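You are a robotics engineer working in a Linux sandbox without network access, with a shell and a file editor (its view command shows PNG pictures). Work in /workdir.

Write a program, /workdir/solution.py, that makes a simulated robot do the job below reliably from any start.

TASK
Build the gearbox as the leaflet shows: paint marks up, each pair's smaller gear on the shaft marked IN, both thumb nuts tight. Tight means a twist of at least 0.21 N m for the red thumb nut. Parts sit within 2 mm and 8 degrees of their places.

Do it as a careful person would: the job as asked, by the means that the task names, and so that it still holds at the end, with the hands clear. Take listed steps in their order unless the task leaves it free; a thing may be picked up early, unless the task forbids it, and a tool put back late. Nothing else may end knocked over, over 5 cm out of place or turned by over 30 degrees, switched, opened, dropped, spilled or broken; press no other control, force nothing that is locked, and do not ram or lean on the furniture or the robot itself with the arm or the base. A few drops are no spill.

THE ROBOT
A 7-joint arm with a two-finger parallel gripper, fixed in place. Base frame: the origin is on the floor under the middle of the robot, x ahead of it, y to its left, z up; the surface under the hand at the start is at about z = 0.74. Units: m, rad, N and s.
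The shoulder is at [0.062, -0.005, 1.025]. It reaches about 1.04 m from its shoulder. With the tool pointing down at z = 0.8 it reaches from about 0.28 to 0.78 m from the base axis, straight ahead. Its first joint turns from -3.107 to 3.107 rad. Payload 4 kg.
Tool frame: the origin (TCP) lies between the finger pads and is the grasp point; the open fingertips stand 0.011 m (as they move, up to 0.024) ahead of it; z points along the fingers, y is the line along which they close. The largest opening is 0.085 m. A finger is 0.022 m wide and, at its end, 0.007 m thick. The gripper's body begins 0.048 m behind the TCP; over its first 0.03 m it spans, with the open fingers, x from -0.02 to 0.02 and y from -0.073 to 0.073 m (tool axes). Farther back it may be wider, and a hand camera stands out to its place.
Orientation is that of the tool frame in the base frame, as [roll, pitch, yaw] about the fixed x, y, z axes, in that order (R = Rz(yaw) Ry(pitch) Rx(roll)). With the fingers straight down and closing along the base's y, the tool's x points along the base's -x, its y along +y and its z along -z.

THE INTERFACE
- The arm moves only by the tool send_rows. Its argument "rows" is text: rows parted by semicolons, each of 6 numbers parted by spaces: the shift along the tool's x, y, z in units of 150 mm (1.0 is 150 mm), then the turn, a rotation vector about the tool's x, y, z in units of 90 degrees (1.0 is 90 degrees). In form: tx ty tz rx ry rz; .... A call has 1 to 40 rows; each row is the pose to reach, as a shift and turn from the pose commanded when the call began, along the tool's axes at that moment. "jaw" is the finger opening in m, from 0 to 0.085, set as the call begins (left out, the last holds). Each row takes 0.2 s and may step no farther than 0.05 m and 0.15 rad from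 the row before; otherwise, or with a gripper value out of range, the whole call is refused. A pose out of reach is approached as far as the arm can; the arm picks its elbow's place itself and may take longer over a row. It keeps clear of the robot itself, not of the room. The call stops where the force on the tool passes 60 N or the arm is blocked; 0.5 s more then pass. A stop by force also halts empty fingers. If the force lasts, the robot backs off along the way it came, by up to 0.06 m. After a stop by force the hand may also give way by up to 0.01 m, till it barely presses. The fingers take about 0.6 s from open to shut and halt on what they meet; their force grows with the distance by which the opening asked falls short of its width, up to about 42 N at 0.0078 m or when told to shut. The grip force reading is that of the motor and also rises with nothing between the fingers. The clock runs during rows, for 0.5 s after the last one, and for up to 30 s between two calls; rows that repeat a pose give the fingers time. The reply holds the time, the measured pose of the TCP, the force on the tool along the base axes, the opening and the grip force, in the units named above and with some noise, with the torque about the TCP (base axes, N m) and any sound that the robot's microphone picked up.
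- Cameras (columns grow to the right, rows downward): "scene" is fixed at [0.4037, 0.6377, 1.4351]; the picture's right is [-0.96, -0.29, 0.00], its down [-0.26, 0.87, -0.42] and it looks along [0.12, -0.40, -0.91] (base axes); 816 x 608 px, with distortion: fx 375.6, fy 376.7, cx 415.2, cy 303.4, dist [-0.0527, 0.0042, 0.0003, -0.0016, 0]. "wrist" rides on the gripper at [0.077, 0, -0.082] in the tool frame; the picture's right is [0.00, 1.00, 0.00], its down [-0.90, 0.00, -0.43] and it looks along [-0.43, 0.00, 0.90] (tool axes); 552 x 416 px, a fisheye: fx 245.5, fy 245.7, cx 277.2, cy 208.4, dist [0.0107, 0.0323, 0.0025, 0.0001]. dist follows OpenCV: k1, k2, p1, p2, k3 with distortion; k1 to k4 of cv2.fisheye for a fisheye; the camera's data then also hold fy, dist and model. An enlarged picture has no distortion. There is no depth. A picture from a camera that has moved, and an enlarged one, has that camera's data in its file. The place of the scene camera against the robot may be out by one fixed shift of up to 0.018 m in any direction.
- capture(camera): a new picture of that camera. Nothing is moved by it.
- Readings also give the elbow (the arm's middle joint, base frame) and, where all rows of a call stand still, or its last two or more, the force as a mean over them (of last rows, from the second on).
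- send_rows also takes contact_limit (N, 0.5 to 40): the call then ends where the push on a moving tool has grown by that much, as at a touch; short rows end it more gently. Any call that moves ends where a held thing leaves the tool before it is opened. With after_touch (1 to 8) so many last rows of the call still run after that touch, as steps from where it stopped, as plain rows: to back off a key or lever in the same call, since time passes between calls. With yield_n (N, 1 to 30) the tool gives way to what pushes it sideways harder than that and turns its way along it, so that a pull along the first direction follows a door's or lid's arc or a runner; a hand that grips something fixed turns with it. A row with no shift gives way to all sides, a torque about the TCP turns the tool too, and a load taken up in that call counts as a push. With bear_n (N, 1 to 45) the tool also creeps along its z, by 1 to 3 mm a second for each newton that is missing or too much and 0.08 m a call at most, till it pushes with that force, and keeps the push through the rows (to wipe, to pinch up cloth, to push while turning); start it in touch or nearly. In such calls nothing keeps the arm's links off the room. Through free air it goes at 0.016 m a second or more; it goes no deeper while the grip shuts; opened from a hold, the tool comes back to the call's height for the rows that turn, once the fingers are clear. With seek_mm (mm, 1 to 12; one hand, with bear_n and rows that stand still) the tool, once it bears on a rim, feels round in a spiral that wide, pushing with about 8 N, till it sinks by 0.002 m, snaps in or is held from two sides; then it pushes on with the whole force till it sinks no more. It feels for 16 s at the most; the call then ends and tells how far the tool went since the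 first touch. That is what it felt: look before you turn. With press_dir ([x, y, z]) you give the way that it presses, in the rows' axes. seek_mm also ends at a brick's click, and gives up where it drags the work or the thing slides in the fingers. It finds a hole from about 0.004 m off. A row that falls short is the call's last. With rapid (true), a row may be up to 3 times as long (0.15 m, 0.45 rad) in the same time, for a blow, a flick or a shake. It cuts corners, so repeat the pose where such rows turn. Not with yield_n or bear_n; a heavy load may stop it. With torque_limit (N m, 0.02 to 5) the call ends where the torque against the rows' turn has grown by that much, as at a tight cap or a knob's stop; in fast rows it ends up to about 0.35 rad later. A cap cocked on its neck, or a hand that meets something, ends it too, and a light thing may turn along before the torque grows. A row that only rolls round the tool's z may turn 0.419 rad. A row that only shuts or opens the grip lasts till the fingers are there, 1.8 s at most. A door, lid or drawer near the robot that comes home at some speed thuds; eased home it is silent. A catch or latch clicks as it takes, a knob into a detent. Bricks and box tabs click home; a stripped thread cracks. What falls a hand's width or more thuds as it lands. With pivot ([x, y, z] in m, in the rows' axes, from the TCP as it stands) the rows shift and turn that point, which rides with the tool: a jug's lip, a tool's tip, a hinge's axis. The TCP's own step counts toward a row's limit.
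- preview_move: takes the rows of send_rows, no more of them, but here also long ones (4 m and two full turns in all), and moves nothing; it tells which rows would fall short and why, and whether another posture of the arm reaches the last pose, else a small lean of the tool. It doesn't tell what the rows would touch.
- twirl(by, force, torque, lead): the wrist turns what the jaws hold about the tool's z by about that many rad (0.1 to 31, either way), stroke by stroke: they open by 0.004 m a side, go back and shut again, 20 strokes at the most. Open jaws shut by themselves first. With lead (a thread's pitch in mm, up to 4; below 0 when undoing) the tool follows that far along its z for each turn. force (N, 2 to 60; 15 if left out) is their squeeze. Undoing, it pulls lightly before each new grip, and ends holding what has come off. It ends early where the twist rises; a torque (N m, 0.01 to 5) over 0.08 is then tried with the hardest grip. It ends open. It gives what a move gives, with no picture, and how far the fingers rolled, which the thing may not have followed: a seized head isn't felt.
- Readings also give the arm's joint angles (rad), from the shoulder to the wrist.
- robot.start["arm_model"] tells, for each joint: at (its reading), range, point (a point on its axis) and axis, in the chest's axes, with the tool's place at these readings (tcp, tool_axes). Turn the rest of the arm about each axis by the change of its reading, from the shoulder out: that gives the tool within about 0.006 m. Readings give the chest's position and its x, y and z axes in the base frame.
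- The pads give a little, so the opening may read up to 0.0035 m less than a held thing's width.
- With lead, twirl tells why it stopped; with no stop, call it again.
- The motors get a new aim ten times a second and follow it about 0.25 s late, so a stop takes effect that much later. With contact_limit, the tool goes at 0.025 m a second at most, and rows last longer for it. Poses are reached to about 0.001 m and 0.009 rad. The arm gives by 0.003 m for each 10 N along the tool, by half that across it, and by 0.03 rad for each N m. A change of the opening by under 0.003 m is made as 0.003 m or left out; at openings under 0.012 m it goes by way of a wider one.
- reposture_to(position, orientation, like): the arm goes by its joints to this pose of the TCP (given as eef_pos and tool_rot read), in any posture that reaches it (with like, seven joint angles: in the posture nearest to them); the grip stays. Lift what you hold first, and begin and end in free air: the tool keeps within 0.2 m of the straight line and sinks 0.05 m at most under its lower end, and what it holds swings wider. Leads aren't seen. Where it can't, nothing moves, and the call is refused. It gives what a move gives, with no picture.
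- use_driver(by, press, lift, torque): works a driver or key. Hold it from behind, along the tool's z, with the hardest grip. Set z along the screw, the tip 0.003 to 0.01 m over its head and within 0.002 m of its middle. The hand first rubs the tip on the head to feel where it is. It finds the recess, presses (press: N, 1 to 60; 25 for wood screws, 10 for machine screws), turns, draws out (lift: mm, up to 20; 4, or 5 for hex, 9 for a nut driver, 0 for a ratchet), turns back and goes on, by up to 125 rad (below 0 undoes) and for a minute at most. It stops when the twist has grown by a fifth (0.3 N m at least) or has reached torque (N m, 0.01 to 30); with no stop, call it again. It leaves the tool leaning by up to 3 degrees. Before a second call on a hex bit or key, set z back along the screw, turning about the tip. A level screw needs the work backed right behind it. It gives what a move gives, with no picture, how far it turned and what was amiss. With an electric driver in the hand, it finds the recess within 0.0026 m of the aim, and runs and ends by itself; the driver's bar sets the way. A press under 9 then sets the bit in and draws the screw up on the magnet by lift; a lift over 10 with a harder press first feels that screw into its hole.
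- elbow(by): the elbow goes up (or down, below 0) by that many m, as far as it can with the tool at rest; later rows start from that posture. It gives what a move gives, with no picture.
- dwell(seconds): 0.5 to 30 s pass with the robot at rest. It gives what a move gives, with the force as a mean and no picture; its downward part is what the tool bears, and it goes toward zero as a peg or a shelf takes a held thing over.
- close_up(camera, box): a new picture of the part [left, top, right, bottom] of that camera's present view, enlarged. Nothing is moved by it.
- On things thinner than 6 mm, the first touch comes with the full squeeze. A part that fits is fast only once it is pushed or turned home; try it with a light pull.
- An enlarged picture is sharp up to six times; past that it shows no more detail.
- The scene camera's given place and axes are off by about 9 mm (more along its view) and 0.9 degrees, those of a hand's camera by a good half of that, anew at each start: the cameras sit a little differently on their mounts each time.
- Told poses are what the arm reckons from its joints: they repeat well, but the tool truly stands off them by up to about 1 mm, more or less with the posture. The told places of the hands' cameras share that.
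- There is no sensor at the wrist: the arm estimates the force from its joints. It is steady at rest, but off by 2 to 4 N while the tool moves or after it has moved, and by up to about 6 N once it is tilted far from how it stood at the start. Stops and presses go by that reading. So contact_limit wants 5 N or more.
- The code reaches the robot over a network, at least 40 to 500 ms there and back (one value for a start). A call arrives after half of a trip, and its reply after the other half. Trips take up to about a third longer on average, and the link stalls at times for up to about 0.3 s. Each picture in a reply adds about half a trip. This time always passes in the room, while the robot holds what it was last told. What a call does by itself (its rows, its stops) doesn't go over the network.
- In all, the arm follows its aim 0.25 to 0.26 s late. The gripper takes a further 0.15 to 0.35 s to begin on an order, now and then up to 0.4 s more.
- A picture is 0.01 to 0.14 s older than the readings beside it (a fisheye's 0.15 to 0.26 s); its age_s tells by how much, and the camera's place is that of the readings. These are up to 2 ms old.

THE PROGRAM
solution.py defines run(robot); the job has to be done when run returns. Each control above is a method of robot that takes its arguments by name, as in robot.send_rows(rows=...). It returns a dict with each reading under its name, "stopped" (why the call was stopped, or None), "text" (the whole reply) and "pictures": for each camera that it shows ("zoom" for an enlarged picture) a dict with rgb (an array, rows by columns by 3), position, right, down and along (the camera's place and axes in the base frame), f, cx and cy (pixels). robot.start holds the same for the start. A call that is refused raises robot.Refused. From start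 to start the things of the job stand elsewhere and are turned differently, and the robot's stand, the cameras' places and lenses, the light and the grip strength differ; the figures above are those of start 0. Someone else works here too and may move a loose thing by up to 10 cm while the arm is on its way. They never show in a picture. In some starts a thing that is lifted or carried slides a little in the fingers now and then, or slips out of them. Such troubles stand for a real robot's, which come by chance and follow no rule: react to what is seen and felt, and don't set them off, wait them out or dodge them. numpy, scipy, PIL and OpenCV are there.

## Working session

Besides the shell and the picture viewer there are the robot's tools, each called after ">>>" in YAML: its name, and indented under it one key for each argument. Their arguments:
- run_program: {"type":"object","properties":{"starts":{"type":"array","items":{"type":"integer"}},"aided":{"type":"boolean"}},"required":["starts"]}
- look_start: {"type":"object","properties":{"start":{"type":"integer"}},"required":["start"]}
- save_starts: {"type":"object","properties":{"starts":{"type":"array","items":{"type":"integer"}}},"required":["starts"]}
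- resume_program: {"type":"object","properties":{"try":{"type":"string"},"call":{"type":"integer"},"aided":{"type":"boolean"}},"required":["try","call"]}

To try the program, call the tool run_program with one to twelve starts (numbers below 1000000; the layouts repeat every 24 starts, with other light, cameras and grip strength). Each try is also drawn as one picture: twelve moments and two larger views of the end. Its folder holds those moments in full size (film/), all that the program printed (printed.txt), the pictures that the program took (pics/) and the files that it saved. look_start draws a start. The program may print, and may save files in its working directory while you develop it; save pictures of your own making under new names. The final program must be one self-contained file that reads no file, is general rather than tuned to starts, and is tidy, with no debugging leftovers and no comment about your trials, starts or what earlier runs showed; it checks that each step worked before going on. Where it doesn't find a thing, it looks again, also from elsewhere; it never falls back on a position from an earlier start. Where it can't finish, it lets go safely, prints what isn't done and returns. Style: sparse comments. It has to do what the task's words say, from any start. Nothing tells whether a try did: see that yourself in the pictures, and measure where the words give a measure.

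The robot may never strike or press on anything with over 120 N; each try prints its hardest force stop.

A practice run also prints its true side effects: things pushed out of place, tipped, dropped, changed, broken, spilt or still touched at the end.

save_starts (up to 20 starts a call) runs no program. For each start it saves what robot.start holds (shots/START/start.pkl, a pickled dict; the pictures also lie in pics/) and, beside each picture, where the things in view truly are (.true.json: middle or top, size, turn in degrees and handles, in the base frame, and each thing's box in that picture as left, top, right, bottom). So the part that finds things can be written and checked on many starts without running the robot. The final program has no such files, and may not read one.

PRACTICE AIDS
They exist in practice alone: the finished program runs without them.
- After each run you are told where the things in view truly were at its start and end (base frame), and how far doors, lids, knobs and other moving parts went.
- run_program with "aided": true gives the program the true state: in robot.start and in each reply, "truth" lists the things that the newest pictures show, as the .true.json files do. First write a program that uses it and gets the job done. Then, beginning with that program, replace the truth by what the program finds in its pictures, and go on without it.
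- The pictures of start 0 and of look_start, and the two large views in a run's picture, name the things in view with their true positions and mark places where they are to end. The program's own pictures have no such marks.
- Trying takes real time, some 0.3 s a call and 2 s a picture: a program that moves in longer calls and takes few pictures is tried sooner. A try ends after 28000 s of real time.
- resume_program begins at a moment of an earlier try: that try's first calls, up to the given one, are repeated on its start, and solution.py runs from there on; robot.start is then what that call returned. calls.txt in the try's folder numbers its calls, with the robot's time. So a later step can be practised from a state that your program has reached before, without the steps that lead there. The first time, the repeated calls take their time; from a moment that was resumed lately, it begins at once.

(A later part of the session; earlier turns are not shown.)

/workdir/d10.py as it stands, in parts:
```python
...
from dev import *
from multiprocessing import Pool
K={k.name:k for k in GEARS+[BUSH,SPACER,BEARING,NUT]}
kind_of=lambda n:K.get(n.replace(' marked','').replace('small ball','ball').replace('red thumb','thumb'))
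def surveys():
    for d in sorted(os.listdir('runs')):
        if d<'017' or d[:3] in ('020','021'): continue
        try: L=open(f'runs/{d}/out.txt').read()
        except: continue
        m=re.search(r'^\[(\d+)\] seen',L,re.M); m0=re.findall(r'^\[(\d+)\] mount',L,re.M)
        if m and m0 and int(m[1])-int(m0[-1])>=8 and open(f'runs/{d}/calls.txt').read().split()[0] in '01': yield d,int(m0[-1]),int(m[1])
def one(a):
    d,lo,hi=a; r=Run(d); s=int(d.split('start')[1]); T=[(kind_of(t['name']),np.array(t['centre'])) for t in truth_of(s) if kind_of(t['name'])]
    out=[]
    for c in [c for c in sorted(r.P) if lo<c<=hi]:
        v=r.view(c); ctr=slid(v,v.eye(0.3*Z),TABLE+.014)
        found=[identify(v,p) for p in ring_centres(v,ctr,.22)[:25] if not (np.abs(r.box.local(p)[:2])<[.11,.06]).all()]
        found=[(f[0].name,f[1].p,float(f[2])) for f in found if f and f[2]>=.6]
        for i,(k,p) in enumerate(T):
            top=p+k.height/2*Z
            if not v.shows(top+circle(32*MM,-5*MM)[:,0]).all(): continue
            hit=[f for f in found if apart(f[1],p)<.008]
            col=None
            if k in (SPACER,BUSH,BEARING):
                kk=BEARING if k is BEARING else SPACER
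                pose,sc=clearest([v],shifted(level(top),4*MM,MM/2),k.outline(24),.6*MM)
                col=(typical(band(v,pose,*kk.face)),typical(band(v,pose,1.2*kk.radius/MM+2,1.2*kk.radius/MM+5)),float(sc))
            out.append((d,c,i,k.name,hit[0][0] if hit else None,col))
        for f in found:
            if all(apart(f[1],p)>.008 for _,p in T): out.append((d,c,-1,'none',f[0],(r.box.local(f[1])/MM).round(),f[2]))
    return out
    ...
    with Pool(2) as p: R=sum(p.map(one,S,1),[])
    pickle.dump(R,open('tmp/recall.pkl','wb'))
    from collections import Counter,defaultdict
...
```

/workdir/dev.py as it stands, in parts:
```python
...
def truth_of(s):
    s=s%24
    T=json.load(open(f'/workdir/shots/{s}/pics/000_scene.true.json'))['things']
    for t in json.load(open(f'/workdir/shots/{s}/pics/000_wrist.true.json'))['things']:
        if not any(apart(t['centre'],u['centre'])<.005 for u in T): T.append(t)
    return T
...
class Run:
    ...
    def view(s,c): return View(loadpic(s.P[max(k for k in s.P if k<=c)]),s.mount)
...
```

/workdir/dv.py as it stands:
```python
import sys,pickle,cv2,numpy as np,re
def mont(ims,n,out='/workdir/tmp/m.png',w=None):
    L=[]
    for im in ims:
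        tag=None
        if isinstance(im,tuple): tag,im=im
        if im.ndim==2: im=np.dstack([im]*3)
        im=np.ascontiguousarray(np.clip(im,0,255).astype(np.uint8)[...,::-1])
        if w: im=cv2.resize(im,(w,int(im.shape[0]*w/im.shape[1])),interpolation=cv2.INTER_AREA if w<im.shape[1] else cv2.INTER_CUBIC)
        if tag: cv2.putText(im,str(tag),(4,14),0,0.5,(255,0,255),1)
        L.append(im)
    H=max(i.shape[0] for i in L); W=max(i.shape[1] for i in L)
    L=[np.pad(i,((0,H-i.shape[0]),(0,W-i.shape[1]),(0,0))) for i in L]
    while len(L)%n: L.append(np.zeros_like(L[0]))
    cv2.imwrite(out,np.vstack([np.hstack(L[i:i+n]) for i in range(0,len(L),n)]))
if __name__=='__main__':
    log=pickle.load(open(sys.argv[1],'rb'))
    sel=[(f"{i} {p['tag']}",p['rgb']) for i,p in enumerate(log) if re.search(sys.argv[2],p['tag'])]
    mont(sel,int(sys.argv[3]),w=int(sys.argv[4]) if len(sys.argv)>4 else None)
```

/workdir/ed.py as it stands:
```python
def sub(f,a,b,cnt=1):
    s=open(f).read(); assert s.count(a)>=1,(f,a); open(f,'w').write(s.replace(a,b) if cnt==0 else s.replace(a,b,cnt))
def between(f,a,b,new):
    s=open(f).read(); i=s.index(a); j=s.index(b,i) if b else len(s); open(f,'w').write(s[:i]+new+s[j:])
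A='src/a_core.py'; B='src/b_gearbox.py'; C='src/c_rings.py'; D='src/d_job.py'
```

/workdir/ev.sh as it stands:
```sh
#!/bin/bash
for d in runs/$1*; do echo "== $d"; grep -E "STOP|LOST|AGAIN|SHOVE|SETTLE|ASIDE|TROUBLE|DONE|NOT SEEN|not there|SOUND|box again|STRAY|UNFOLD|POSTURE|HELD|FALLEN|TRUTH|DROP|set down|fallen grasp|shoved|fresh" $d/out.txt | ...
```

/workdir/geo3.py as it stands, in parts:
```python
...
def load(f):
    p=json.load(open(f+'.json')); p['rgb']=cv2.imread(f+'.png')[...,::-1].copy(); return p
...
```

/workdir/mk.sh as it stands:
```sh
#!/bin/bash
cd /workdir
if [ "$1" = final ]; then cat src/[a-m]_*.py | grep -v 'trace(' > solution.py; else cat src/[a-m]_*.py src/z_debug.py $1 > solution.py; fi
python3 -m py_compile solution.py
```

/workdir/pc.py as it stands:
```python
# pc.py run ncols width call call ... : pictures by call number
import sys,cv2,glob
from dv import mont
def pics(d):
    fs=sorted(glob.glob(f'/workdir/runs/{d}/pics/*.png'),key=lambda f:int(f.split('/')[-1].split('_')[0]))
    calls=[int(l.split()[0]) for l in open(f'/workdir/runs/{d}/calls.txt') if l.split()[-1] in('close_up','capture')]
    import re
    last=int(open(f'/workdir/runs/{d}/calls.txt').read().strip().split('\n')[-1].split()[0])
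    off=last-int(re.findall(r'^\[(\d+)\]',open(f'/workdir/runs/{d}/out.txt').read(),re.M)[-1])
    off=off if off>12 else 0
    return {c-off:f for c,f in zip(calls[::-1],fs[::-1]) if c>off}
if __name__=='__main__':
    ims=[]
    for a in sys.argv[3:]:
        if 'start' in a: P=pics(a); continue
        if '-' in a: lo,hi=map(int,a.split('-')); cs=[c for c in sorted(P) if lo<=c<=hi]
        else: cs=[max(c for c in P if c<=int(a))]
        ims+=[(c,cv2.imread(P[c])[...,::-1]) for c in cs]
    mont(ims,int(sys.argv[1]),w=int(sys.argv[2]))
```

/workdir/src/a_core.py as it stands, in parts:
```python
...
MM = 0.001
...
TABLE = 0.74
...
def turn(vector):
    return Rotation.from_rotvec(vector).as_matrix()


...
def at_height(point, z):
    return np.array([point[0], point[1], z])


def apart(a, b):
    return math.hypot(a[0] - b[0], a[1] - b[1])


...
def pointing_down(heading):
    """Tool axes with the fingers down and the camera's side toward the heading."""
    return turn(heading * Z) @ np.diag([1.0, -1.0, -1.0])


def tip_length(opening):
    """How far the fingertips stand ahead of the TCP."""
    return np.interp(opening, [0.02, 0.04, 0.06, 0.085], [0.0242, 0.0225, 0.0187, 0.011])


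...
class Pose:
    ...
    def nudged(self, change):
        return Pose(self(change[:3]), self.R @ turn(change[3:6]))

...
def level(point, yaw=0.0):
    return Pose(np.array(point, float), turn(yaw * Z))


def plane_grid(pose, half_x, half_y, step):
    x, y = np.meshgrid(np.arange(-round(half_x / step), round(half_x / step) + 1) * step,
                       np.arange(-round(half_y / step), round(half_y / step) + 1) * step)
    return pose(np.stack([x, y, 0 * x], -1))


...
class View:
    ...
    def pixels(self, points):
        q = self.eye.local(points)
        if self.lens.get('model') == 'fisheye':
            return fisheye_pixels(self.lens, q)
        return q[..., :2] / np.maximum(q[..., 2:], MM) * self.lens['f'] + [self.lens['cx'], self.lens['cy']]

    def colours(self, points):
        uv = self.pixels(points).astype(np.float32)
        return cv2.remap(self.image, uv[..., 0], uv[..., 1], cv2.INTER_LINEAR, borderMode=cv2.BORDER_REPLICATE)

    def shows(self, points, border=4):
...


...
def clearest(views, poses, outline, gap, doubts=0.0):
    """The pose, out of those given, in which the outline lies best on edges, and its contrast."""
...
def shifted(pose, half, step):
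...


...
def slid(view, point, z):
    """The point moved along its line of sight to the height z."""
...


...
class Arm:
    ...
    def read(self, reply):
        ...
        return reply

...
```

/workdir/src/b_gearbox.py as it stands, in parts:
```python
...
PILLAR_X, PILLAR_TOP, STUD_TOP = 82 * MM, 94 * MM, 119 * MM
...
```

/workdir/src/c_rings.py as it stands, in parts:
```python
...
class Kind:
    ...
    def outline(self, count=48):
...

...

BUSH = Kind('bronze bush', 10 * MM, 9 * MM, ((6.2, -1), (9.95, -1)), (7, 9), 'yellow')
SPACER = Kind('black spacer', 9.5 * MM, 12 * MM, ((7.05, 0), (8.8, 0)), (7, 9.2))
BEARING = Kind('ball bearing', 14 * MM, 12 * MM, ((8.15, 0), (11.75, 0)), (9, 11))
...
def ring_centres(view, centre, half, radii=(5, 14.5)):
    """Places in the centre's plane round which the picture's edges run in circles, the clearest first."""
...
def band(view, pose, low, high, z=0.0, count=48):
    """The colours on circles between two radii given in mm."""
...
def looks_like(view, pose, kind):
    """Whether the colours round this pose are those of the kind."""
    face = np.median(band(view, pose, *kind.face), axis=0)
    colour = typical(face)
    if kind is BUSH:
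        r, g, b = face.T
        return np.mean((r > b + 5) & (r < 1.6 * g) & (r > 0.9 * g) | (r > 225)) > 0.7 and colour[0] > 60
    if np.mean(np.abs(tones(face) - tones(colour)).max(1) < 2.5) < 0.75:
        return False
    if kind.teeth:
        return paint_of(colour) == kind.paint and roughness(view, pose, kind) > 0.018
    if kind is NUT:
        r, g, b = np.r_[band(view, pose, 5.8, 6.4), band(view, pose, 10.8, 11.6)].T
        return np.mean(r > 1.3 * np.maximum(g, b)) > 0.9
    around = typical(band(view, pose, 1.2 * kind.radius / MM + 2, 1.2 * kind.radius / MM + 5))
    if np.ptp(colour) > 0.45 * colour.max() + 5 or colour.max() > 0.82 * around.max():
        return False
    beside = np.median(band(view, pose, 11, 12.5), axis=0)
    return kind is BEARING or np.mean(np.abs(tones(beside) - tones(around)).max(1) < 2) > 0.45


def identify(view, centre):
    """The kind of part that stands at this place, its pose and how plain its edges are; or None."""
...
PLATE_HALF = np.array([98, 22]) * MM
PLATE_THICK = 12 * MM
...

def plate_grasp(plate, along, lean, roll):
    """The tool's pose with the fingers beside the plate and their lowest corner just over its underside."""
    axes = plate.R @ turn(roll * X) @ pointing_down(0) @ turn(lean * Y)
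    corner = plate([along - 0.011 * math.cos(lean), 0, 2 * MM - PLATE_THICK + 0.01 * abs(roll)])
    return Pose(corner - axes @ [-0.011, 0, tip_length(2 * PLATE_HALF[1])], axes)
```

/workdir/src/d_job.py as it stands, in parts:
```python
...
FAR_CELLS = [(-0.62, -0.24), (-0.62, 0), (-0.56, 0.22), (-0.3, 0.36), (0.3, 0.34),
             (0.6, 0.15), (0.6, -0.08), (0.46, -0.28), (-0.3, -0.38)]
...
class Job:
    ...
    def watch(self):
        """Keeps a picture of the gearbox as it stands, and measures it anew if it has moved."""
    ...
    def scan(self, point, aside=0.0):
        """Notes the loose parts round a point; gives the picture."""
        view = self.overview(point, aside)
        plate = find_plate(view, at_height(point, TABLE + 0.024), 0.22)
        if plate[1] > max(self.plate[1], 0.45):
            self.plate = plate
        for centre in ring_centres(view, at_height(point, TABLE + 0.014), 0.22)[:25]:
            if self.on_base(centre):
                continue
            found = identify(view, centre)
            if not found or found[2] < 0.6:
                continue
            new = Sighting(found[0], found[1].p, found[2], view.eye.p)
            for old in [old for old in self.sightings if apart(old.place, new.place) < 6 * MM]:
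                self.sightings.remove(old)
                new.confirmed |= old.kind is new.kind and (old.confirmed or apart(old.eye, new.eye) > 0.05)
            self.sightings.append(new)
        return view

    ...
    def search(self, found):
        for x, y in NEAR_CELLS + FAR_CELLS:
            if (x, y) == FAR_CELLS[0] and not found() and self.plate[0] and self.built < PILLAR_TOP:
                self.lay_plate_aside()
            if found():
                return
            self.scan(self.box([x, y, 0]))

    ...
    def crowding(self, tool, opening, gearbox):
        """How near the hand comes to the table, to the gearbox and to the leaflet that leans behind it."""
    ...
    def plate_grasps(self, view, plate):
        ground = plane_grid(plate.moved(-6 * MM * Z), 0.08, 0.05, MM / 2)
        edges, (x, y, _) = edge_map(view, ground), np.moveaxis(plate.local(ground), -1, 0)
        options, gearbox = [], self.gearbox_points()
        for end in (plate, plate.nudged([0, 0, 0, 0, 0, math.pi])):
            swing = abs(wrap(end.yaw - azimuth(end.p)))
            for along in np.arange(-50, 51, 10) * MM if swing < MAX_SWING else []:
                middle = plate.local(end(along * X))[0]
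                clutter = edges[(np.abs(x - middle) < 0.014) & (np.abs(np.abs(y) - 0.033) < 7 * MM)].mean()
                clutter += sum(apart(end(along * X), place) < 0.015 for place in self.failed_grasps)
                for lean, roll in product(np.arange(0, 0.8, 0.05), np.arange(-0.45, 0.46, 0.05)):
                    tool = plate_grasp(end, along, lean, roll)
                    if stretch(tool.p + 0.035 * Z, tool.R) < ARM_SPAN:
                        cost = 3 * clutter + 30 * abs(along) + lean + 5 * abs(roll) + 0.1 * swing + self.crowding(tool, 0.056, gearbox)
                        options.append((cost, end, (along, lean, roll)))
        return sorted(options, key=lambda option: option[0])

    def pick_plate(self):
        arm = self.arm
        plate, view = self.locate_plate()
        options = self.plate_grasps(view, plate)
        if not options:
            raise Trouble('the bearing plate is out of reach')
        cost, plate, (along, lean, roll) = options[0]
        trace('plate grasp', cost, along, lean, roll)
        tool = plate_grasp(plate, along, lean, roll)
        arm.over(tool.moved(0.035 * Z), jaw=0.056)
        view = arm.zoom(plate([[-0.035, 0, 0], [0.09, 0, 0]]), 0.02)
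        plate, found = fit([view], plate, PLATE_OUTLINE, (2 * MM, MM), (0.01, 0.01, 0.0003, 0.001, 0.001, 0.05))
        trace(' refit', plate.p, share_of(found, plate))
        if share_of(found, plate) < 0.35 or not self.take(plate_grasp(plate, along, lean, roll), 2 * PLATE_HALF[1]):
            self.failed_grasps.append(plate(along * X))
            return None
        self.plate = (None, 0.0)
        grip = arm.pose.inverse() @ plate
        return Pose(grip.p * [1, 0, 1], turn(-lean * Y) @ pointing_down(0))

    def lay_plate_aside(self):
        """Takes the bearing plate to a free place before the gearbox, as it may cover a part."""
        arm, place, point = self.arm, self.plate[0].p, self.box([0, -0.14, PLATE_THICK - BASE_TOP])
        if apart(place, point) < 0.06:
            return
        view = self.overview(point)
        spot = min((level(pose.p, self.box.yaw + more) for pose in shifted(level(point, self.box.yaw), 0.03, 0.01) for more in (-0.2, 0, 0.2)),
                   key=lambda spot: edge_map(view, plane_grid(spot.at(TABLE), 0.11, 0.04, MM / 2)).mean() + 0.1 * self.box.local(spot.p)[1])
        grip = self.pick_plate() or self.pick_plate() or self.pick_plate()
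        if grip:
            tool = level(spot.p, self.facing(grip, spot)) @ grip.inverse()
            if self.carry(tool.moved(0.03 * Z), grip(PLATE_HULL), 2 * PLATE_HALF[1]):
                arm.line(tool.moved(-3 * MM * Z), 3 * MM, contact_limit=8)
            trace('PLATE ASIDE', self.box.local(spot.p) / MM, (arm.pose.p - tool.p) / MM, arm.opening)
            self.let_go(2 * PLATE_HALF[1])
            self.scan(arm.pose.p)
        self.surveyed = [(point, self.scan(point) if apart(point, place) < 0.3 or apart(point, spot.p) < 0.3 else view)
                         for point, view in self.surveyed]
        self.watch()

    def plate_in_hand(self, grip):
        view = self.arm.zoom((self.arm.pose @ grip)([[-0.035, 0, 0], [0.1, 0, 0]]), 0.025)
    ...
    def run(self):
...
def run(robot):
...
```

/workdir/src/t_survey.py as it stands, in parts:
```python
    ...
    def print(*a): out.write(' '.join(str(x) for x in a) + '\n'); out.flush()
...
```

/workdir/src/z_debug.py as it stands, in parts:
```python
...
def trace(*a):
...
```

```bash
cd /workdir && cat > d11.py <<'E'
from dev import *
R=pickle.load(open('tmp/recall.pkl','rb'))
ims=[]
seen=set()
for r in R:
    if r[2]>=0 and r[4]!=r[3]:
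        s=int(r[0].split('start')[1]); key=(s%24,r[2],r[1])
        if key in seen: continue
        seen.add(key)
        exec(open('d10.py').read().split('def surveys')[0].split('import Pool')[1])
        T=[(kind_of(t['name']),np.array(t['centre'])) for t in truth_of(s) if kind_of(t['name'])]
        k,p=T[r[2]]; run=Run(r[0]); v=run.view(r[1])
        im=v.colours(plane_grid(level(p+k.height/2*Z),.04,.04,.0004)).astype(np.uint8).copy()
        cs=ring_centres(v,slid(v,v.eye(0.3*Z),TABLE+.014),.22)
        idx=[i for i,c in enumerate(cs) if apart(c,p)<.008]
        print(len(ims),r[0],r[1],r[3],r[4],'rank',idx,len(cs), 'uv',v.pixels(p).round(), v.image.shape, identify(v,cs[idx[0]]) and identify(v,cs[idx[0]])[2] if idx else None)
        cv2.putText(im,str(len(ims)),(3,15),0,.5,(255,0,255),1); ims.append(im)
    elif r[2]<0 and r[4] in('black spacer','bronze bush'): print('FALSE',r[0],r[1],r[4],r[5],r[6])
while len(ims)%7: ims.append(0*ims[0])
cv2.imwrite('tmp/m.png',np.vstack([np.hstack(ims[i:i+7]) for i in range(0,len(ims),7)])[...,::-1])
E
python3 d11.py
```

```text
FALSE 017_start12 33 black spacer [135. 258.   1.] 0.9082358479499817
0 017_start2 19 small blue gear None rank [] 4 uv [85. 70.] (552, 552, 3) None
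1 017_start2 29 large blue gear None rank [] 9 uv [102.  91.] (552, 552, 3) None
FALSE 018_start25 33 bronze bush [162. 197.  -1.] 0.6068056225776672
2 018_start28 31 bronze bush None rank [1] 11 uv [454. 192.] (552, 552, 3) None
3 018_start30 19 large green gear None rank [] 6 uv [ 86. 129.] (552, 552, 3) None
4 018_start30 29 large red gear None rank [] 9 uv [151.  67.] (552, 552, 3) None
FALSE 018_start30 37 bronze bush [340. -67.  -2.] 0.7176464200019836
FALSE 019_start30 37 bronze bush [336. -68.  -2.] 0.7011513710021973
5 022_start10 18 small red gear None rank [] 1 uv [ 92. 101.] (552, 552, 3) None
6 022_start10 20 small yellow gear None rank [] 2 uv [346.  67.] (552, 552, 3) None
7 022_start10 26 large red gear None rank [] 4 uv [ 93. 105.] (552, 552, 3) None
8 022_start11 31 black spacer None rank [] 8 uv [424.  81.] (552, 552, 3) None
9 028_start10 20 small red gear None rank [] 1 uv [ 89. 100.] (552, 552, 3) None
10 028_start10 22 small yellow gear None rank [] 2 uv [347.  66.] (552, 552, 3) None
11 028_start10 28 large red gear None rank [] 4 uv [ 94. 105.] (552, 552, 3) None
FALSE 029_start4 36 bronze bush [111. 197.  -2.] 0.6187668442726135
FALSE 029_start4 36 bronze bush [152. 198.  -2.] 0.6264341473579407
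12 029_start4 42 bronze bush None rank [] 4 uv [178.  75.] (552, 552, 3) None
13 029_start4 42 black spacer None rank [] 4 uv [63. 90.] (552, 552, 3) None
14 029_start6 21 large green gear None rank [] 6 uv [ 84. 130.] (552, 552, 3) None
15 029_start6 31 large red gear None rank [] 7 uv [146.  67.] (552, 552, 3) None
16 029_start6 31 white gear None rank [] 7 uv [295. 244.] (552, 552, 3) None
17 031_start7 21 small red gear None rank [] 1 uv [134. 118.] (552, 552, 3) None
18 031_start7 23 small yellow gear None rank [] 1 uv [471.  72.] (552, 552, 3) None
FALSE 031_start7 37 black spacer [284.  22.   1.] 0.6022796034812927
19 031_start7 43 black spacer None rank [] 5 uv [212.  84.] (552, 552, 3) None
FALSE 033_start15 33 bronze bush [-56. 184.  -2.] 0.6258813142776489
20 033_start16 35 bronze bush None rank [1] 7 uv [237. 204.] (552, 552, 3) None
21 033_start17 31 large red gear None rank [] 7 uv [64. 65.] (552, 552, 3) None
FALSE 033_start17 33 bronze bush [ 66. 185.  -2.] 0.6032348871231079
```

View /workdir/tmp/m.png

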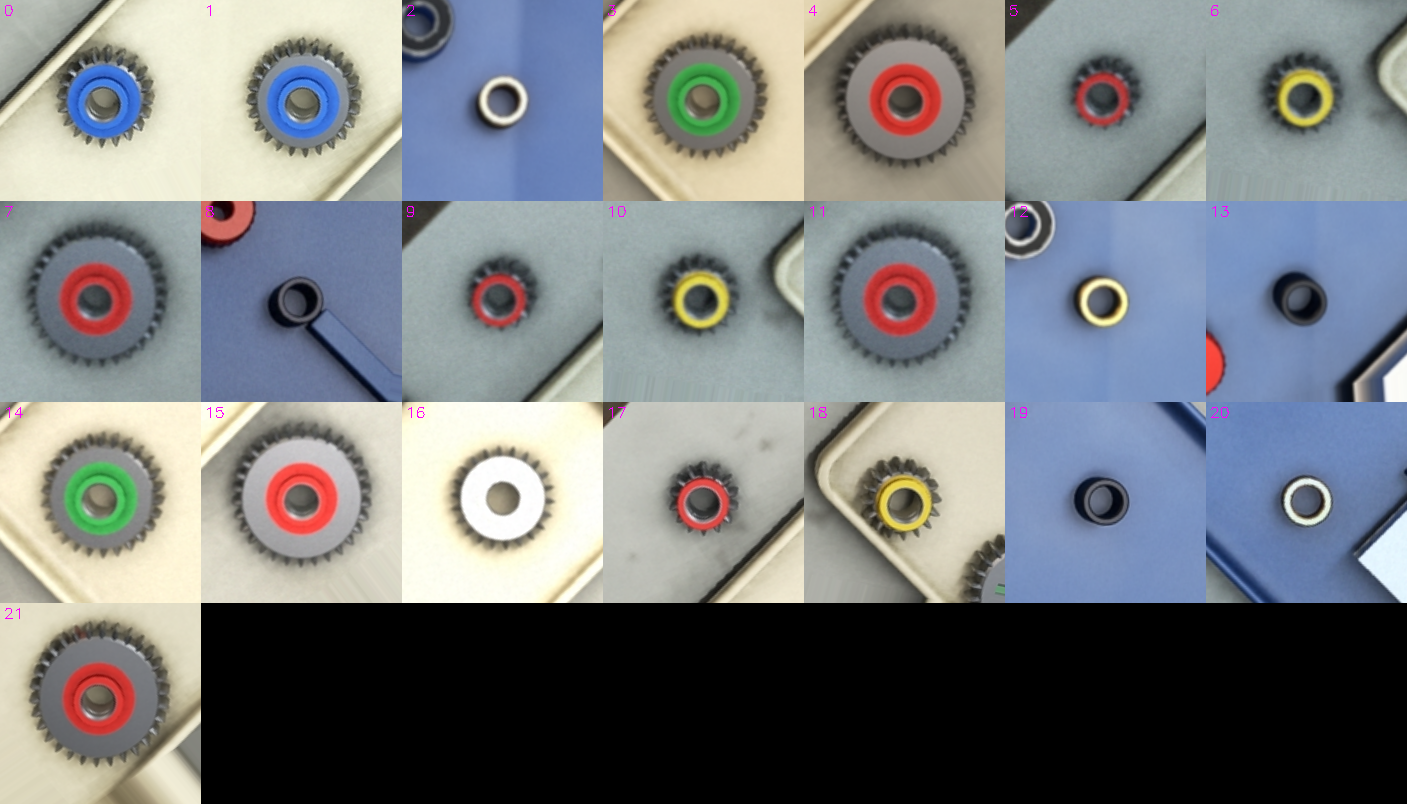

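```bash
cd /workdir && cat > d12.py <<'E'
from dev import *
for d,c in (('018_start28',31),('033_start16',35)):
    run=Run(d); v=run.view(c); s=int(d.split('start')[1])
    for t in truth_of(s):
        if 'bush' in t['name']:
            p=np.array(t['centre'])+BUSH.height/2*Z
            if not v.shows(p): continue
            pose,sc=clearest([v],shifted(level(p),4*MM,MM/2),BUSH.outline(24),.6*MM)
            print(d,sc,looks_like(v,pose,BUSH)); print(np.median(band(v,pose,7,9),axis=0)[::4].round().tolist())
E
python3 d12.py
```

```text
018_start28 0.96971637 True
[[206.0, 199.0, 130.0], [209.0, 202.0, 131.0], [214.0, 202.0, 123.0], [209.0, 196.0, 117.0], [204.0, 191.0, 112.0], [190.0, 172.0, 101.0], [178.0, 159.0, 97.0], [173.0, 151.0, 101.0], [185.0, 166.0, 111.0], [194.0, 172.0, 112.0], [191.0, 174.0, 115.0], [198.0, 189.0, 126.0]]
018_start28 0.96038127 False
[[215.0, 217.0, 215.0], [198.0, 199.0, 198.0], [198.0, 197.0, 194.0], [216.0, 211.0, 194.0], [202.0, 200.0, 193.0], [198.0, 196.0, 186.0], [208.0, 204.0, 184.0], [199.0, 200.0, 190.0], [214.0, 215.0, 205.0], [217.0, 218.0, 209.0], [216.0, 217.0, 212.0], [213.0, 215.0, 210.0]]
033_start16 0.9292228 True
[[224.0, 232.0, 164.0], [229.0, 240.0, 173.0], [224.0, 229.0, 161.0], [228.0, 239.0, 166.0], [220.0, 228.0, 152.0], [199.0, 195.0, 123.0], [222.0, 226.0, 144.0], [213.0, 211.0, 134.0], [168.0, 166.0, 98.0], [182.0, 181.0, 113.0], [206.0, 210.0, 143.0], [218.0, 229.0, 162.0]]
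033_start16 0.91388303 False
[[176.0, 178.0, 160.0], [136.0, 130.0, 108.0], [137.0, 134.0, 116.0], [206.0, 209.0, 189.0], [202.0, 212.0, 202.0], [230.0, 242.0, 233.0], [212.0, 221.0, 216.0], [192.0, 191.0, 181.0], [180.0, 185.0, 181.0], [229.0, 237.0, 232.0], [181.0, 190.0, 186.0], [225.0, 237.0, 231.0]]
```

```bash
cd /workdir && cat > p.py <<'E'
from ed import *
sub(C,"| (r > 225)) > 0.7","| (np.minimum(r, g) > 165)) > 0.7")
sub(D,"for centre in ring_centres(view, at_height(point, TABLE + 0.014), 0.22)[:25]:","for centre in ring_centres(view, at_height(point, TABLE + 0.014), 0.28)[:30]:")
sub('d10.py',",.22)[:25]",",.28)[:30]")
E
python3 p.py && time python3 d10.py 2>&1 | cut -c1-600; python3 d11.py | grep -v FALSE
```

```text
26
ball bearing {'ball bearing': 6}
black spacer {'black spacer': 133}
bronze bush {'bronze bush': 113}
large blue gear {'large blue gear': 68}
large green gear {'large green gear': 41}
large red gear {'large red gear': 52}
large yellow gear {'large yellow gear': 49}
none {'ball bearing': 138, 'thumb nut': 86, 'black spacer': 2, 'bronze bush': 8}
small blue gear {'small blue gear': 64}
small green gear {'small green gear': 50}
small red gear {'small red gear': 59}
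small yellow gear {'small yellow gear': 52}
white gear {'white gear': 110, None: 1}
weak [(('029_start6', 11, 'white gear'), 1, 2)]
0 029_start6 31 white gear None rank [] 7 uv [295. 244.] (552, 552, 3) None
real	1m4.125s
user	1m58.956s
sys	0m7.299s
```

```bash
cd /workdir && cat > p.py <<'E'
from ed import *
between(C,'def plate_grasp(plate, along, lean, roll):',None,'''def plate_grasp(plate, along, lean, roll):
    """The tool's pose with the fingers beside the plate and their lowest corner just over its underside."""
    rolled = plate.nudged([along - 0.011 * math.cos(lean), 0, -PLATE_THICK / 2, roll, 0, 0])
    axes = rolled.R @ pointing_down(0) @ turn(lean * Y)
    return Pose(rolled(-(4 + 5 * abs(roll)) * MM * Z) - axes @ [-0.011, 0, tip_length(2 * PLATE_HALF[1])], axes)
''')
sub(D,'''                        cost = 3 * clutter + 30 * abs(along) + lean + 5 * abs(roll) + 0.1 * swing + self.crowding(tool, 0.056, gearbox)
                        options.append((cost, end, (along, lean, roll)))''','''                        cost = 3 * clutter + 30 * abs(along) + lean + (5 + 10 * lean) * abs(roll) + 0.1 * swing
                        options.append((cost + self.crowding(tool, 0.056, gearbox), end, (along, lean, roll)))''')
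sub(D,'''    def pick_plate(self):
        arm = self.arm''','''    def pick_plate(self, firmly=True):
        """Takes up the plate; gives its pose in the tool's frame, or None."""
        arm = self.arm''')
sub(D,'''        trace('plate grasp', cost, along, lean, roll)
''','''        trace('plate grasp', cost, along, lean, roll)
        # A hand that is rolled far holds the plate by its edges only; that will do to bring it nearer.
        askew = roll / 2 if abs(roll) > 0.12 else 0
        if firmly and askew and self.lay_plate_aside():
            return None
''')
sub(D,"return Pose(grip.p * [1, 0, 1], turn(-lean * Y) @ pointing_down(0))","return Pose(grip.p * [1, 0, 1], turn(-lean * Y) @ pointing_down(0) @ turn(-askew * X))")
sub(D,'''        """Takes the bearing plate to a free place before the gearbox, as it may cover a part."""''','''        """Takes the bearing plate to a free place before the gearbox; tells whether it lay elsewhere."""''')
sub(D,'''        if apart(place, point) < 0.06:
            return
''','''        if apart(place, point) < 0.06:
            return False
''')
sub(D,"grip = self.pick_plate() or self.pick_plate() or self.pick_plate()","grip = self.pick_plate(False) or self.pick_plate(False) or self.pick_plate(False)")
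sub(D,'''                         for point, view in self.surveyed]
        self.watch()
''','''                         for point, view in self.surveyed]
        self.watch()
        return True
''')
sub(D,'''            if (x, y) == FAR_CELLS[0] and not found() and self.plate[0] and self.built < PILLAR_TOP:
''','''            if (x, y) == FAR_CELLS[0] and not found() and self.plate[0] and self.built < PILLAR_TOP:
                # The plate may cover a part.
''')
E
python3 p.py && ./mk.sh
```

```text
(no output)
```

>>> run_program:
  starts: [14,22,16,18]

```text
start 14: the program ran to its end; ended at 319 s after 161 calls; force stops 0; side effects: none; picture: runs/034_start14/film.png
truly, at the start (base frame, m): gearbox end plate middle [0.578, 0.264, 0.806], turned -41.0 degrees; bronze bush middle [0.633, 0.032, 0.748], turned -45.0 degrees; small red marked gear middle [0.201, 0.341, 0.746], turned -119.0 degrees; large red marked gear middle [0.451, 0.598, 0.746], turned 92.0 degrees; small yellow marked gear middle [0.36, 0.421, 0.75], turned -107.0 degrees; large yellow marked gear middle [0.41, 0.368, 0.75], turned -45.0 degrees; small green marked gear middle [0.361, 0.304, 0.75], turned -45.0 degrees; large green marked gear middle [0.284, 0.461, 0.75], turned 48.0 degrees; small blue marked gear middle [0.265, 0.282, 0.746], turned 172.0 degrees; large blue marked gear middle [0.404, 0.489, 0.75], turned -45.0 degrees; white marked gear middle [0.189, 0.526, 0.746], turned -38.0 degrees; white marked gear middle [0.444, 0.43, 0.75], turned -24.0 degrees; black spacer middle [0.675, -0.01, 0.75], turned -45.0 degrees; black spacer middle [0.671, 0.049, 0.75], turned 28.0 degrees; bearing plate middle [0.855, 0.108, 0.76], turned -100.0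 degrees; small ball bearing middle [0.718, -0.053, 0.75], turned -45.0 degrees
truly, at the end (base frame, m): gearbox end plate middle [0.578, 0.264, 0.806], turned -41.0 degrees; bronze bush middle [0.563, 0.277, 0.768], turned -68.0 degrees; bronze bush middle [0.862, 0.022, 0.748], turned -88.0 degrees; small red marked gear middle [0.201, 0.341, 0.746], turned -119.0 degrees; large red marked gear middle [0.451, 0.598, 0.746], turned 92.0 degrees; small yellow marked gear middle [0.36, 0.421, 0.75], turned -107.0 degrees; large yellow marked gear middle [0.41, 0.368, 0.75], turned -45.0 degrees; small green marked gear middle [0.361, 0.304, 0.75], turned -45.0 degrees; large green marked gear middle [0.284, 0.461, 0.75], turned 48.0 degrees; small blue marked gear middle [0.265, 0.282, 0.746], turned 172.0 degrees; large blue marked gear middle [0.404, 0.489, 0.75], turned -45.0 degrees; white marked gear middle [0.189, 0.526, 0.746], turned -38.0 degrees; white marked gear middle [0.444, 0.43, 0.75], turned -24.0 degrees; black spacer middle [0.679, -0.006, 0.75], turned -46.0 degrees; black spacer middle [0.676, 0.054, 0.75], turned 27.0 degrees; bearing plate middle [0.87, 0.108, 0.759], turned -98.0 degrees
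Not done: no bronze bush was found

start 22: the program ran to its end; ended at 1280 s after 739 calls; force stops 0; side effects: none; picture: runs/034_start22/film.png
truly, at the start (base frame, m): gearbox end plate middle [0.647, 0.236, 0.806], turned -49.0 degrees; bronze bush middle [0.668, -0.003, 0.748], turned -45.0 degrees; bronze bush middle [0.752, 0.063, 0.748], turned 162.0 degrees; small red marked gear middle [0.3, 0.368, 0.75], turned 31.0 degrees; large red marked gear middle [0.406, 0.491, 0.75], turned 35.0 degrees; small yellow marked gear middle [0.245, 0.296, 0.746], turned 105.0 degrees; large yellow marked gear middle [0.445, 0.333, 0.75], turned -45.0 degrees; small green marked gear middle [0.396, 0.269, 0.75], turned -45.0 degrees; large green marked gear middle [0.318, 0.441, 0.75], turned -110.0 degrees; small blue marked gear middle [0.305, 0.247, 0.746], turned -67.0 degrees; large blue marked gear middle [0.51, 0.541, 0.746], turned 154.0 degrees; white marked gear middle [0.382, 0.396, 0.75], turned -45.0 degrees; white marked gear middle [0.503, 0.391, 0.75], turned -45.0 degrees; black spacer middle [0.711, -0.046, 0.75], turned -45.0 degrees; black spacer middle [0.833, -0.082, 0.75], turned 99.0 degrees; bearing plate middle [0.861, 0.065, 0.759], turned -82.0 degrees
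truly, at the end (base frame, m): gearbox end plate middle [0.647, 0.236, 0.806], turned -49.0 degrees; small red marked gear middle [0.634, 0.251, 0.779], turned 21.0 degrees; large red marked gear middle [0.66, 0.221, 0.779], turned 79.0 degrees; small yellow marked gear middle [0.634, 0.251, 0.791], turned 100.0 degrees; large yellow marked gear middle [0.66, 0.221, 0.791], turned -50.0 degrees; small green marked gear middle [0.634, 0.251, 0.803], turned -69.0 degrees; large green marked gear middle [0.661, 0.221, 0.803], turned -109.0 degrees; small blue marked gear middle [0.634, 0.251, 0.815], turned -143.0 degrees; large blue marked gear middle [0.66, 0.221, 0.815], turned -157.0 degrees; white marked gear middle [0.66, 0.221, 0.827], turned -56.0 degrees; white marked gear middle [0.634, 0.251, 0.827], turned -46.0 degrees; black spacer middle [0.66, 0.221, 0.839], turned 153.0 degrees; black spacer middle [0.634, 0.251, 0.839], turned 109.0 degrees; bearing plate middle [0.853, 0.064, 0.759], turned -82.0 degrees; small ball bearing middle [0.753, -0.088, 0.75], turned -45.0 degrees; small ball bearing middle [0.799, -0.042, 0.75], turned -45.0 degrees
Not done: the bearing plate could not be put on

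start 16: the program ran to its end; ended at 1186 s after 398 calls; force stops 0; side effects: none; picture: runs/034_start16/film.png
truly, at the start (base frame, m): gearbox end plate middle [0.563, 0.375, 0.806], turned -56.0 degrees; bronze bush middle [0.598, 0.138, 0.748], turned -45.0 degrees; bronze bush middle [0.668, 0.216, 0.748], turned 49.0 degrees; small red marked gear middle [0.3, 0.468, 0.75], turned -24.0 degrees; large red marked gear middle [0.305, 0.659, 0.75], turned -45.0 degrees; small yellow marked gear middle [0.142, 0.62, 0.746], turned -69.0 degrees; large yellow marked gear middle [0.375, 0.474, 0.75], turned -45.0 degrees; small green marked gear middle [0.325, 0.41, 0.75], turned -45.0 degrees; large green marked gear middle [0.247, 0.601, 0.75], turned -45.0 degrees; small blue marked gear middle [0.238, 0.527, 0.75], turned -133.0 degrees; large blue marked gear middle [0.361, 0.714, 0.746], turned 33.0 degrees; white marked gear middle [0.091, 0.528, 0.746], turned 75.0 degrees; white marked gear middle [0.413, 0.535, 0.75], turned -160.0 degrees; black spacer middle [0.64, 0.095, 0.75], turned -45.0 degrees; black spacer middle [0.704, 0.126, 0.75], turned 39.0 degrees; bearing plate middle [0.771, 0.184, 0.758], turned -45.0 degrees
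truly, at the end (base frame, m): gearbox end plate middle [0.563, 0.375, 0.806], turned -56.0 degrees; large red marked gear middle [0.574, 0.359, 0.779], turned -18.0 degrees; small yellow marked gear middle [0.551, 0.392, 0.791], turned -81.0 degrees; large yellow marked gear middle [0.574, 0.359, 0.791], turned -32.0 degrees; small green marked gear middle [0.552, 0.392, 0.803], turned -22.0 degrees; large green marked gear middle [0.573, 0.359, 0.803], turned -32.0 degrees; small blue marked gear middle [0.551, 0.392, 0.815], turned -126.0 degrees; large blue marked gear middle [0.574, 0.359, 0.815], turned 84.0 degrees; white marked gear middle [0.573, 0.359, 0.827], turned 19.0 degrees; white marked gear middle [0.551, 0.392, 0.827], turned -158.0 degrees; bearing plate middle [0.563, 0.375, 0.852], turned -56.0 degrees; small ball bearing middle [0.574, 0.359, 0.857], turned -56.0 degrees; small ball bearing middle [0.552, 0.392, 0.857], turned -57.0 degrees; red thumb nut middle [0.517, 0.443, 0.865], turned -84.0 degrees; red thumb nut middle [0.608, 0.307, 0.865], turned 76.0 degrees; gearbox leaflet middle [0.718, 0.559, 0.873], turned -46.0 degrees

start 18: the program ran to its end; ended at 1138 s after 387 calls; force stops 0; side effects: none; picture: runs/034_start18/film.png
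truly, at the start (base frame, m): gearbox end plate middle [0.598, 0.346, 0.806], turned -33.0 degrees; bronze bush middle [0.633, 0.103, 0.748], turned -45.0 degrees; bronze bush middle [0.716, 0.14, 0.748], turned -106.0 degrees; small red marked gear middle [0.314, 0.421, 0.75], turned -45.0 degrees; large red marked gear middle [0.341, 0.624, 0.75], turned -45.0 degrees; small yellow marked gear middle [0.178, 0.442, 0.746], turned 51.0 degrees; large yellow marked gear middle [0.41, 0.439, 0.75], turned -45.0 degrees; small green marked gear middle [0.36, 0.375, 0.75], turned -45.0 degrees; large green marked gear middle [0.297, 0.535, 0.75], turned -16.0 degrees; small blue marked gear middle [0.132, 0.504, 0.746], turned 138.0 degrees; large blue marked gear middle [0.45, 0.616, 0.746], turned -141.0 degrees; white marked gear middle [0.163, 0.564, 0.746], turned 60.0 degrees; white marked gear middle [0.481, 0.5, 0.75], turned 38.0 degrees; black spacer middle [0.675, 0.06, 0.75], turned -45.0 degrees; black spacer middle [0.817, 0.067, 0.75], turned -159.0 degrees; bearing plate middle [0.836, 0.159, 0.759], turned 149.0 degrees
truly, at the end (base frame, m): gearbox end plate middle [0.599, 0.347, 0.806], turned -33.0 degrees; large red marked gear middle [0.615, 0.336, 0.779], turned -160.0 degrees; large yellow marked gear middle [0.615, 0.336, 0.791], turned -54.0 degrees; large green marked gear middle [0.615, 0.336, 0.803], turned -12.0 degrees; large blue marked gear middle [0.615, 0.336, 0.815], turned 134.0 degrees; bearing plate middle [0.599, 0.346, 0.852], turned 147.0 degrees; small ball bearing middle [0.582, 0.357, 0.857], turned -49.0 degrees; small ball bearing middle [0.615, 0.336, 0.857], turned -56.0 degrees; red thumb nut middle [0.667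, 0.302, 0.865], turned -67.0 degrees; red thumb nut middle [0.53, 0.391, 0.865], turned -126.0 degrees; gearbox leaflet middle [0.704, 0.586, 0.873], turned -48.0 degrees; blue gearbox tray middle [0.753, 0.096, 0.747], turned -45.0 degrees
```

```bash
cd /workdir && grep -nE "plate|refit|shut|down|STOP|SOUND" runs/034_start14/out.txt | grep -v seen | cut -c1-200 | head -50; echo; grep -A400 -m1 "plate grasp" runs/034_start22/out.txt | grep -vE "seen|route" | cut -c1-160 | head -50; ./ev.sh 034_start16 | grep -v POSTURE;  ./ev.sh 034_start18 | grep -v POSTURE
```

```text
21:[43] plate [0.8532 0.1076 0.764 ] 0.8615
25:[51]  down [ 0.1503  0.0024 -0.3323] None [-0.4 -2.   1.7]
26:[52]  shut 0.0189 17.4 [ 0.2 -2.4  2.9]
32:[91] plate [0.8537 0.1086 0.7659] [-0.0768 -0.1297 -0.005 ] -100.2 0.8264 0.8495
33:[91] plate grasp 2.467 0 0 -0.45
34:[93]  refit [0.8546 0.1087 0.7658] 0.7194
35:[95]  down [-0.1715 -0.1944  0.4739] None [-1.6 -0.4  1.3]
36:[96] STOP send_rows stopped in row 1: the held thing left the tool; the commanded pose is now the measured one
37:[96]  shut 0.0359 3.5 [-0.7 -0.9  0.8]
38:[101] plate [0.8629 0.1079 0.7656] [ 0.0796  0.1285 -0.0051] 81.25 0.8105 0.8724
39:[101] plate grasp 3.323 -0.02 0 -0.45
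40:[103]  refit [0.8636 0.1082 0.7648] 0.8469
41:[105]  down [-0.4379 -0.1156 -0.3479] None [-0.3  2.  -1.9]
42:[106]  shut 0.0365 4.9 [0.2 1.7 0.8]
43:[111] plate [0.8683 0.1075 0.7649] [ 0.0765  0.1226 -0.0047] 81.69 0.8306 0.8597
44:[111] plate grasp 3.545 0.01 0.1 -0.45
45:[113]  refit [0.8695 0.1074 0.7654] 0.7347
46:[115]  down [0.2 0.4 9.5] stop [-1.3 -0.4  1.9]

[307] plate grasp 2.108 0 0 0.3
[313] plate [0.86   0.0659 0.7666] [ 0.024   0.0146 -0.0002] -81.51 0.9655 0.9005
[313] plate grasp 2.112 0 0 0.3
[315]  refit [0.86   0.0651 0.7654] 0.7704
[317]  down [-0.458   0.2171 -0.0744] None [-0.5  1.6  2.2]
[318]  shut 0.0456 22.1 [-0.4  1.9  2.3]
[323] plate [0.8592 0.0654 0.7664] [-0.0175 -0.0144 -0.0001] 98.56 0.9603 0.949
[323] plate grasp 2.387 -0.02 0 0.3
[325]  refit [0.8601 0.0653 0.7666] 0.7398
[327]  down [-0.0466 -0.2149  0.3218] None [-0.4  1.   1.9]
[328]  shut 0.0456 21.9 [-0.8  1.   3.7]
[333] plate [0.8596 0.0652 0.7667] [-0.0219 -0.0141 -0.0002] 98.53 0.9697 0.9413
[333] plate grasp 2.6 0.02 0 0.3
[335]  refit [0.8602 0.0651 0.7662] 0.7704
[337]  down [-0.1353 -0.1489 -0.4754] None [0.4 0.  2.8]
[338]  shut 0.0456 21.2 [1.  0.2 3. ]
[359]  watch [ 0.1037 -0.1464  0.    ] -0.001462 0.8434
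[359] AGAIN plate
[363] plate [0.859  0.0653 0.767 ] [-0.0239 -0.0144 -0.0002] 98.47 0.9774 0.9235
[363] plate grasp 3.14 0.04 0 0.3
[369] plate [0.8589 0.0651 0.7667] [-0.0136 -0.0136 -0.0001] 98.47 0.9605 0.8827
[369] plate grasp 3.145 0.04 0 0.3
[371]  refit [0.8591 0.065  0.7657] 0.8112
[373]  down [-0.6661  0.1045 -0.7158] None [-0.2  1.   1.4]
[374]  shut 0.0456 21.9 [-1.4  0.7  1.4]
[379] plate [0.8582 0.0651 0.7661] [ 0.0205  0.0146 -0.0001] -81.92 0.9625 0.9439
[379] plate grasp 3.192 -0.04 0 0.3
[381]  refit [0.8588 0.0654 0.7664] 0.9133
[383]  down [-0.4 -0.6  4.7] stop [-1.8  0.5  3.5]
[387] plate [0.8581 0.0654 0.7657] [-0.0219 -0.0124 -0.0001] 98.14 0.9734 0.9107
[387] plate grasp 5.177 0 0 0.3
[389]  refit [0.8582 0.0649 0.7652] 0.7857
[391]  down [ 0.4961  0.1043 -0.1034] None [-1.2  1.3  1.8]
[392]  shut 0.0456 21.9 [-0.5  1.7  2.5]
[413]  watch [-0.3005 -0.253   0.    ] -0.0005359 0.7952
[413] AGAIN plate
[417] plate [0.8575 0.0653 0.7661] [-0.0221 -0.0153 -0.0002] 98.15 0.9774 0.9388
[417] plate grasp 5.415 -0.02 0 0.3
[423] plate [0.8577 0.065  0.7665] [-0.0229 -0.0158 -0.0002] 98.12 0.9658 0.8827
[423] plate grasp 5.418 -0.02 0 0.3
[425]  refit [0.8577 0.0653 0.7657] 0.7449
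[427]  down [-0.0122 -0.086  -0.691 ] None [0.1 0.4 2.5]
[428]  shut 0.0456 21.7 [0.3 1.3 2.9]
[433] plate [0.8568 0.0651 0.767 ] [-0.0232 -0.0142 -0.0002] 98.23 0.9686 0.9133
[433] plate grasp 5.507 0.02 0 0.3
[435]  refit [0.8573 0.0652 0.7658] 0.8163
[437]  down [-0.0313  0.0791 -0.6211] None [0.5 1.5 2.3]
[438]  shut 0.0456 21.7 [0.3 1.7 2.1]
[443] plate [0.8565 0.0651 0.7662] [-0.0217 -0.0131 -0.0001] 97.94 0.9592 0.9643
[443] plate grasp 6.218 -0.04 0 0.3
== runs/034_start16
[311]  HELD [-0.6176  0.191  -0.0044] [0. 0. 0.] 0.8333
[322]  box again [-0.1676  0.0477  0.    ] 0.0002829 0.7383 0.7384
[324]  HELD [-0.2114 -0.0163  0.274 ] [0. 0. 0.] 0.8438
[328]  HELD [0.2904 0.0777 0.2823] [-0.0088  0.1037  0.0004] 0.8229
[397] DONE
== runs/034_start18
[153] UNFOLD [0.223, 1.183, -1.009, 0.895, 0.909, 1.419, 1.613]
[266] AGAIN ball bearing
[270] not there ball bearing [0.7722 0.1002 0.754 ]
[386] DONE
```

```bash
cd /workdir && python3 pc.py 3 460 034_start14 89 91 93 101 103 111 && grep -h -A3 "plate grasp" runs/03[34]_start1[5678]/out.txt | grep -E "shut|grasp"; grep shut runs/034_start22/out.txt | head -8
```

```text
[322] plate grasp 0.7755 0 0.6 -1.11e-16
[327]  shut 0.044 20.5 [-1.3 -0.6  2.4]
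[344] plate grasp 0.3294 0 0.2 -1.11e-16
[349]  shut 0.0441 18.4 [-1.7 -0.6  1.2]
[249] plate grasp 0.8132 0 0.6 -1.11e-16
[254]  shut 0.044 24.6 [0.6 0.1 1.4]
[249] plate grasp 0.3319 0 0.2 -1.11e-16
[254]  shut 0.0441 18.9 [-1.6  0.3 -0.6]
[250] plate grasp 0.6474 0 0.35 -1.11e-16
[255]  shut 0.0439 36.7 [-0.9  1.2  1.3]
[51]  shut 0.0188 19.3 [-0.5  0.   4.4]
[69]  shut 0.0199 21.1 [0.7 1.  1.5]
[85]  shut 0.0184 17.8 [0.4 1.2 1.2]
[99]  shut 0.0279 18.3 [ 0.2 -0.4  2.2]
[113]  shut 0.0568 18.8 [2.1 0.4 0.7]
[127]  shut 0.0315 22 [-0.4  0.4  2.5]
[143]  shut 0.0536 19.1 [-0.6  1.2  1.8]
[157]  shut 0.0352 17.7 [-1.2  0.2  2.9]
```

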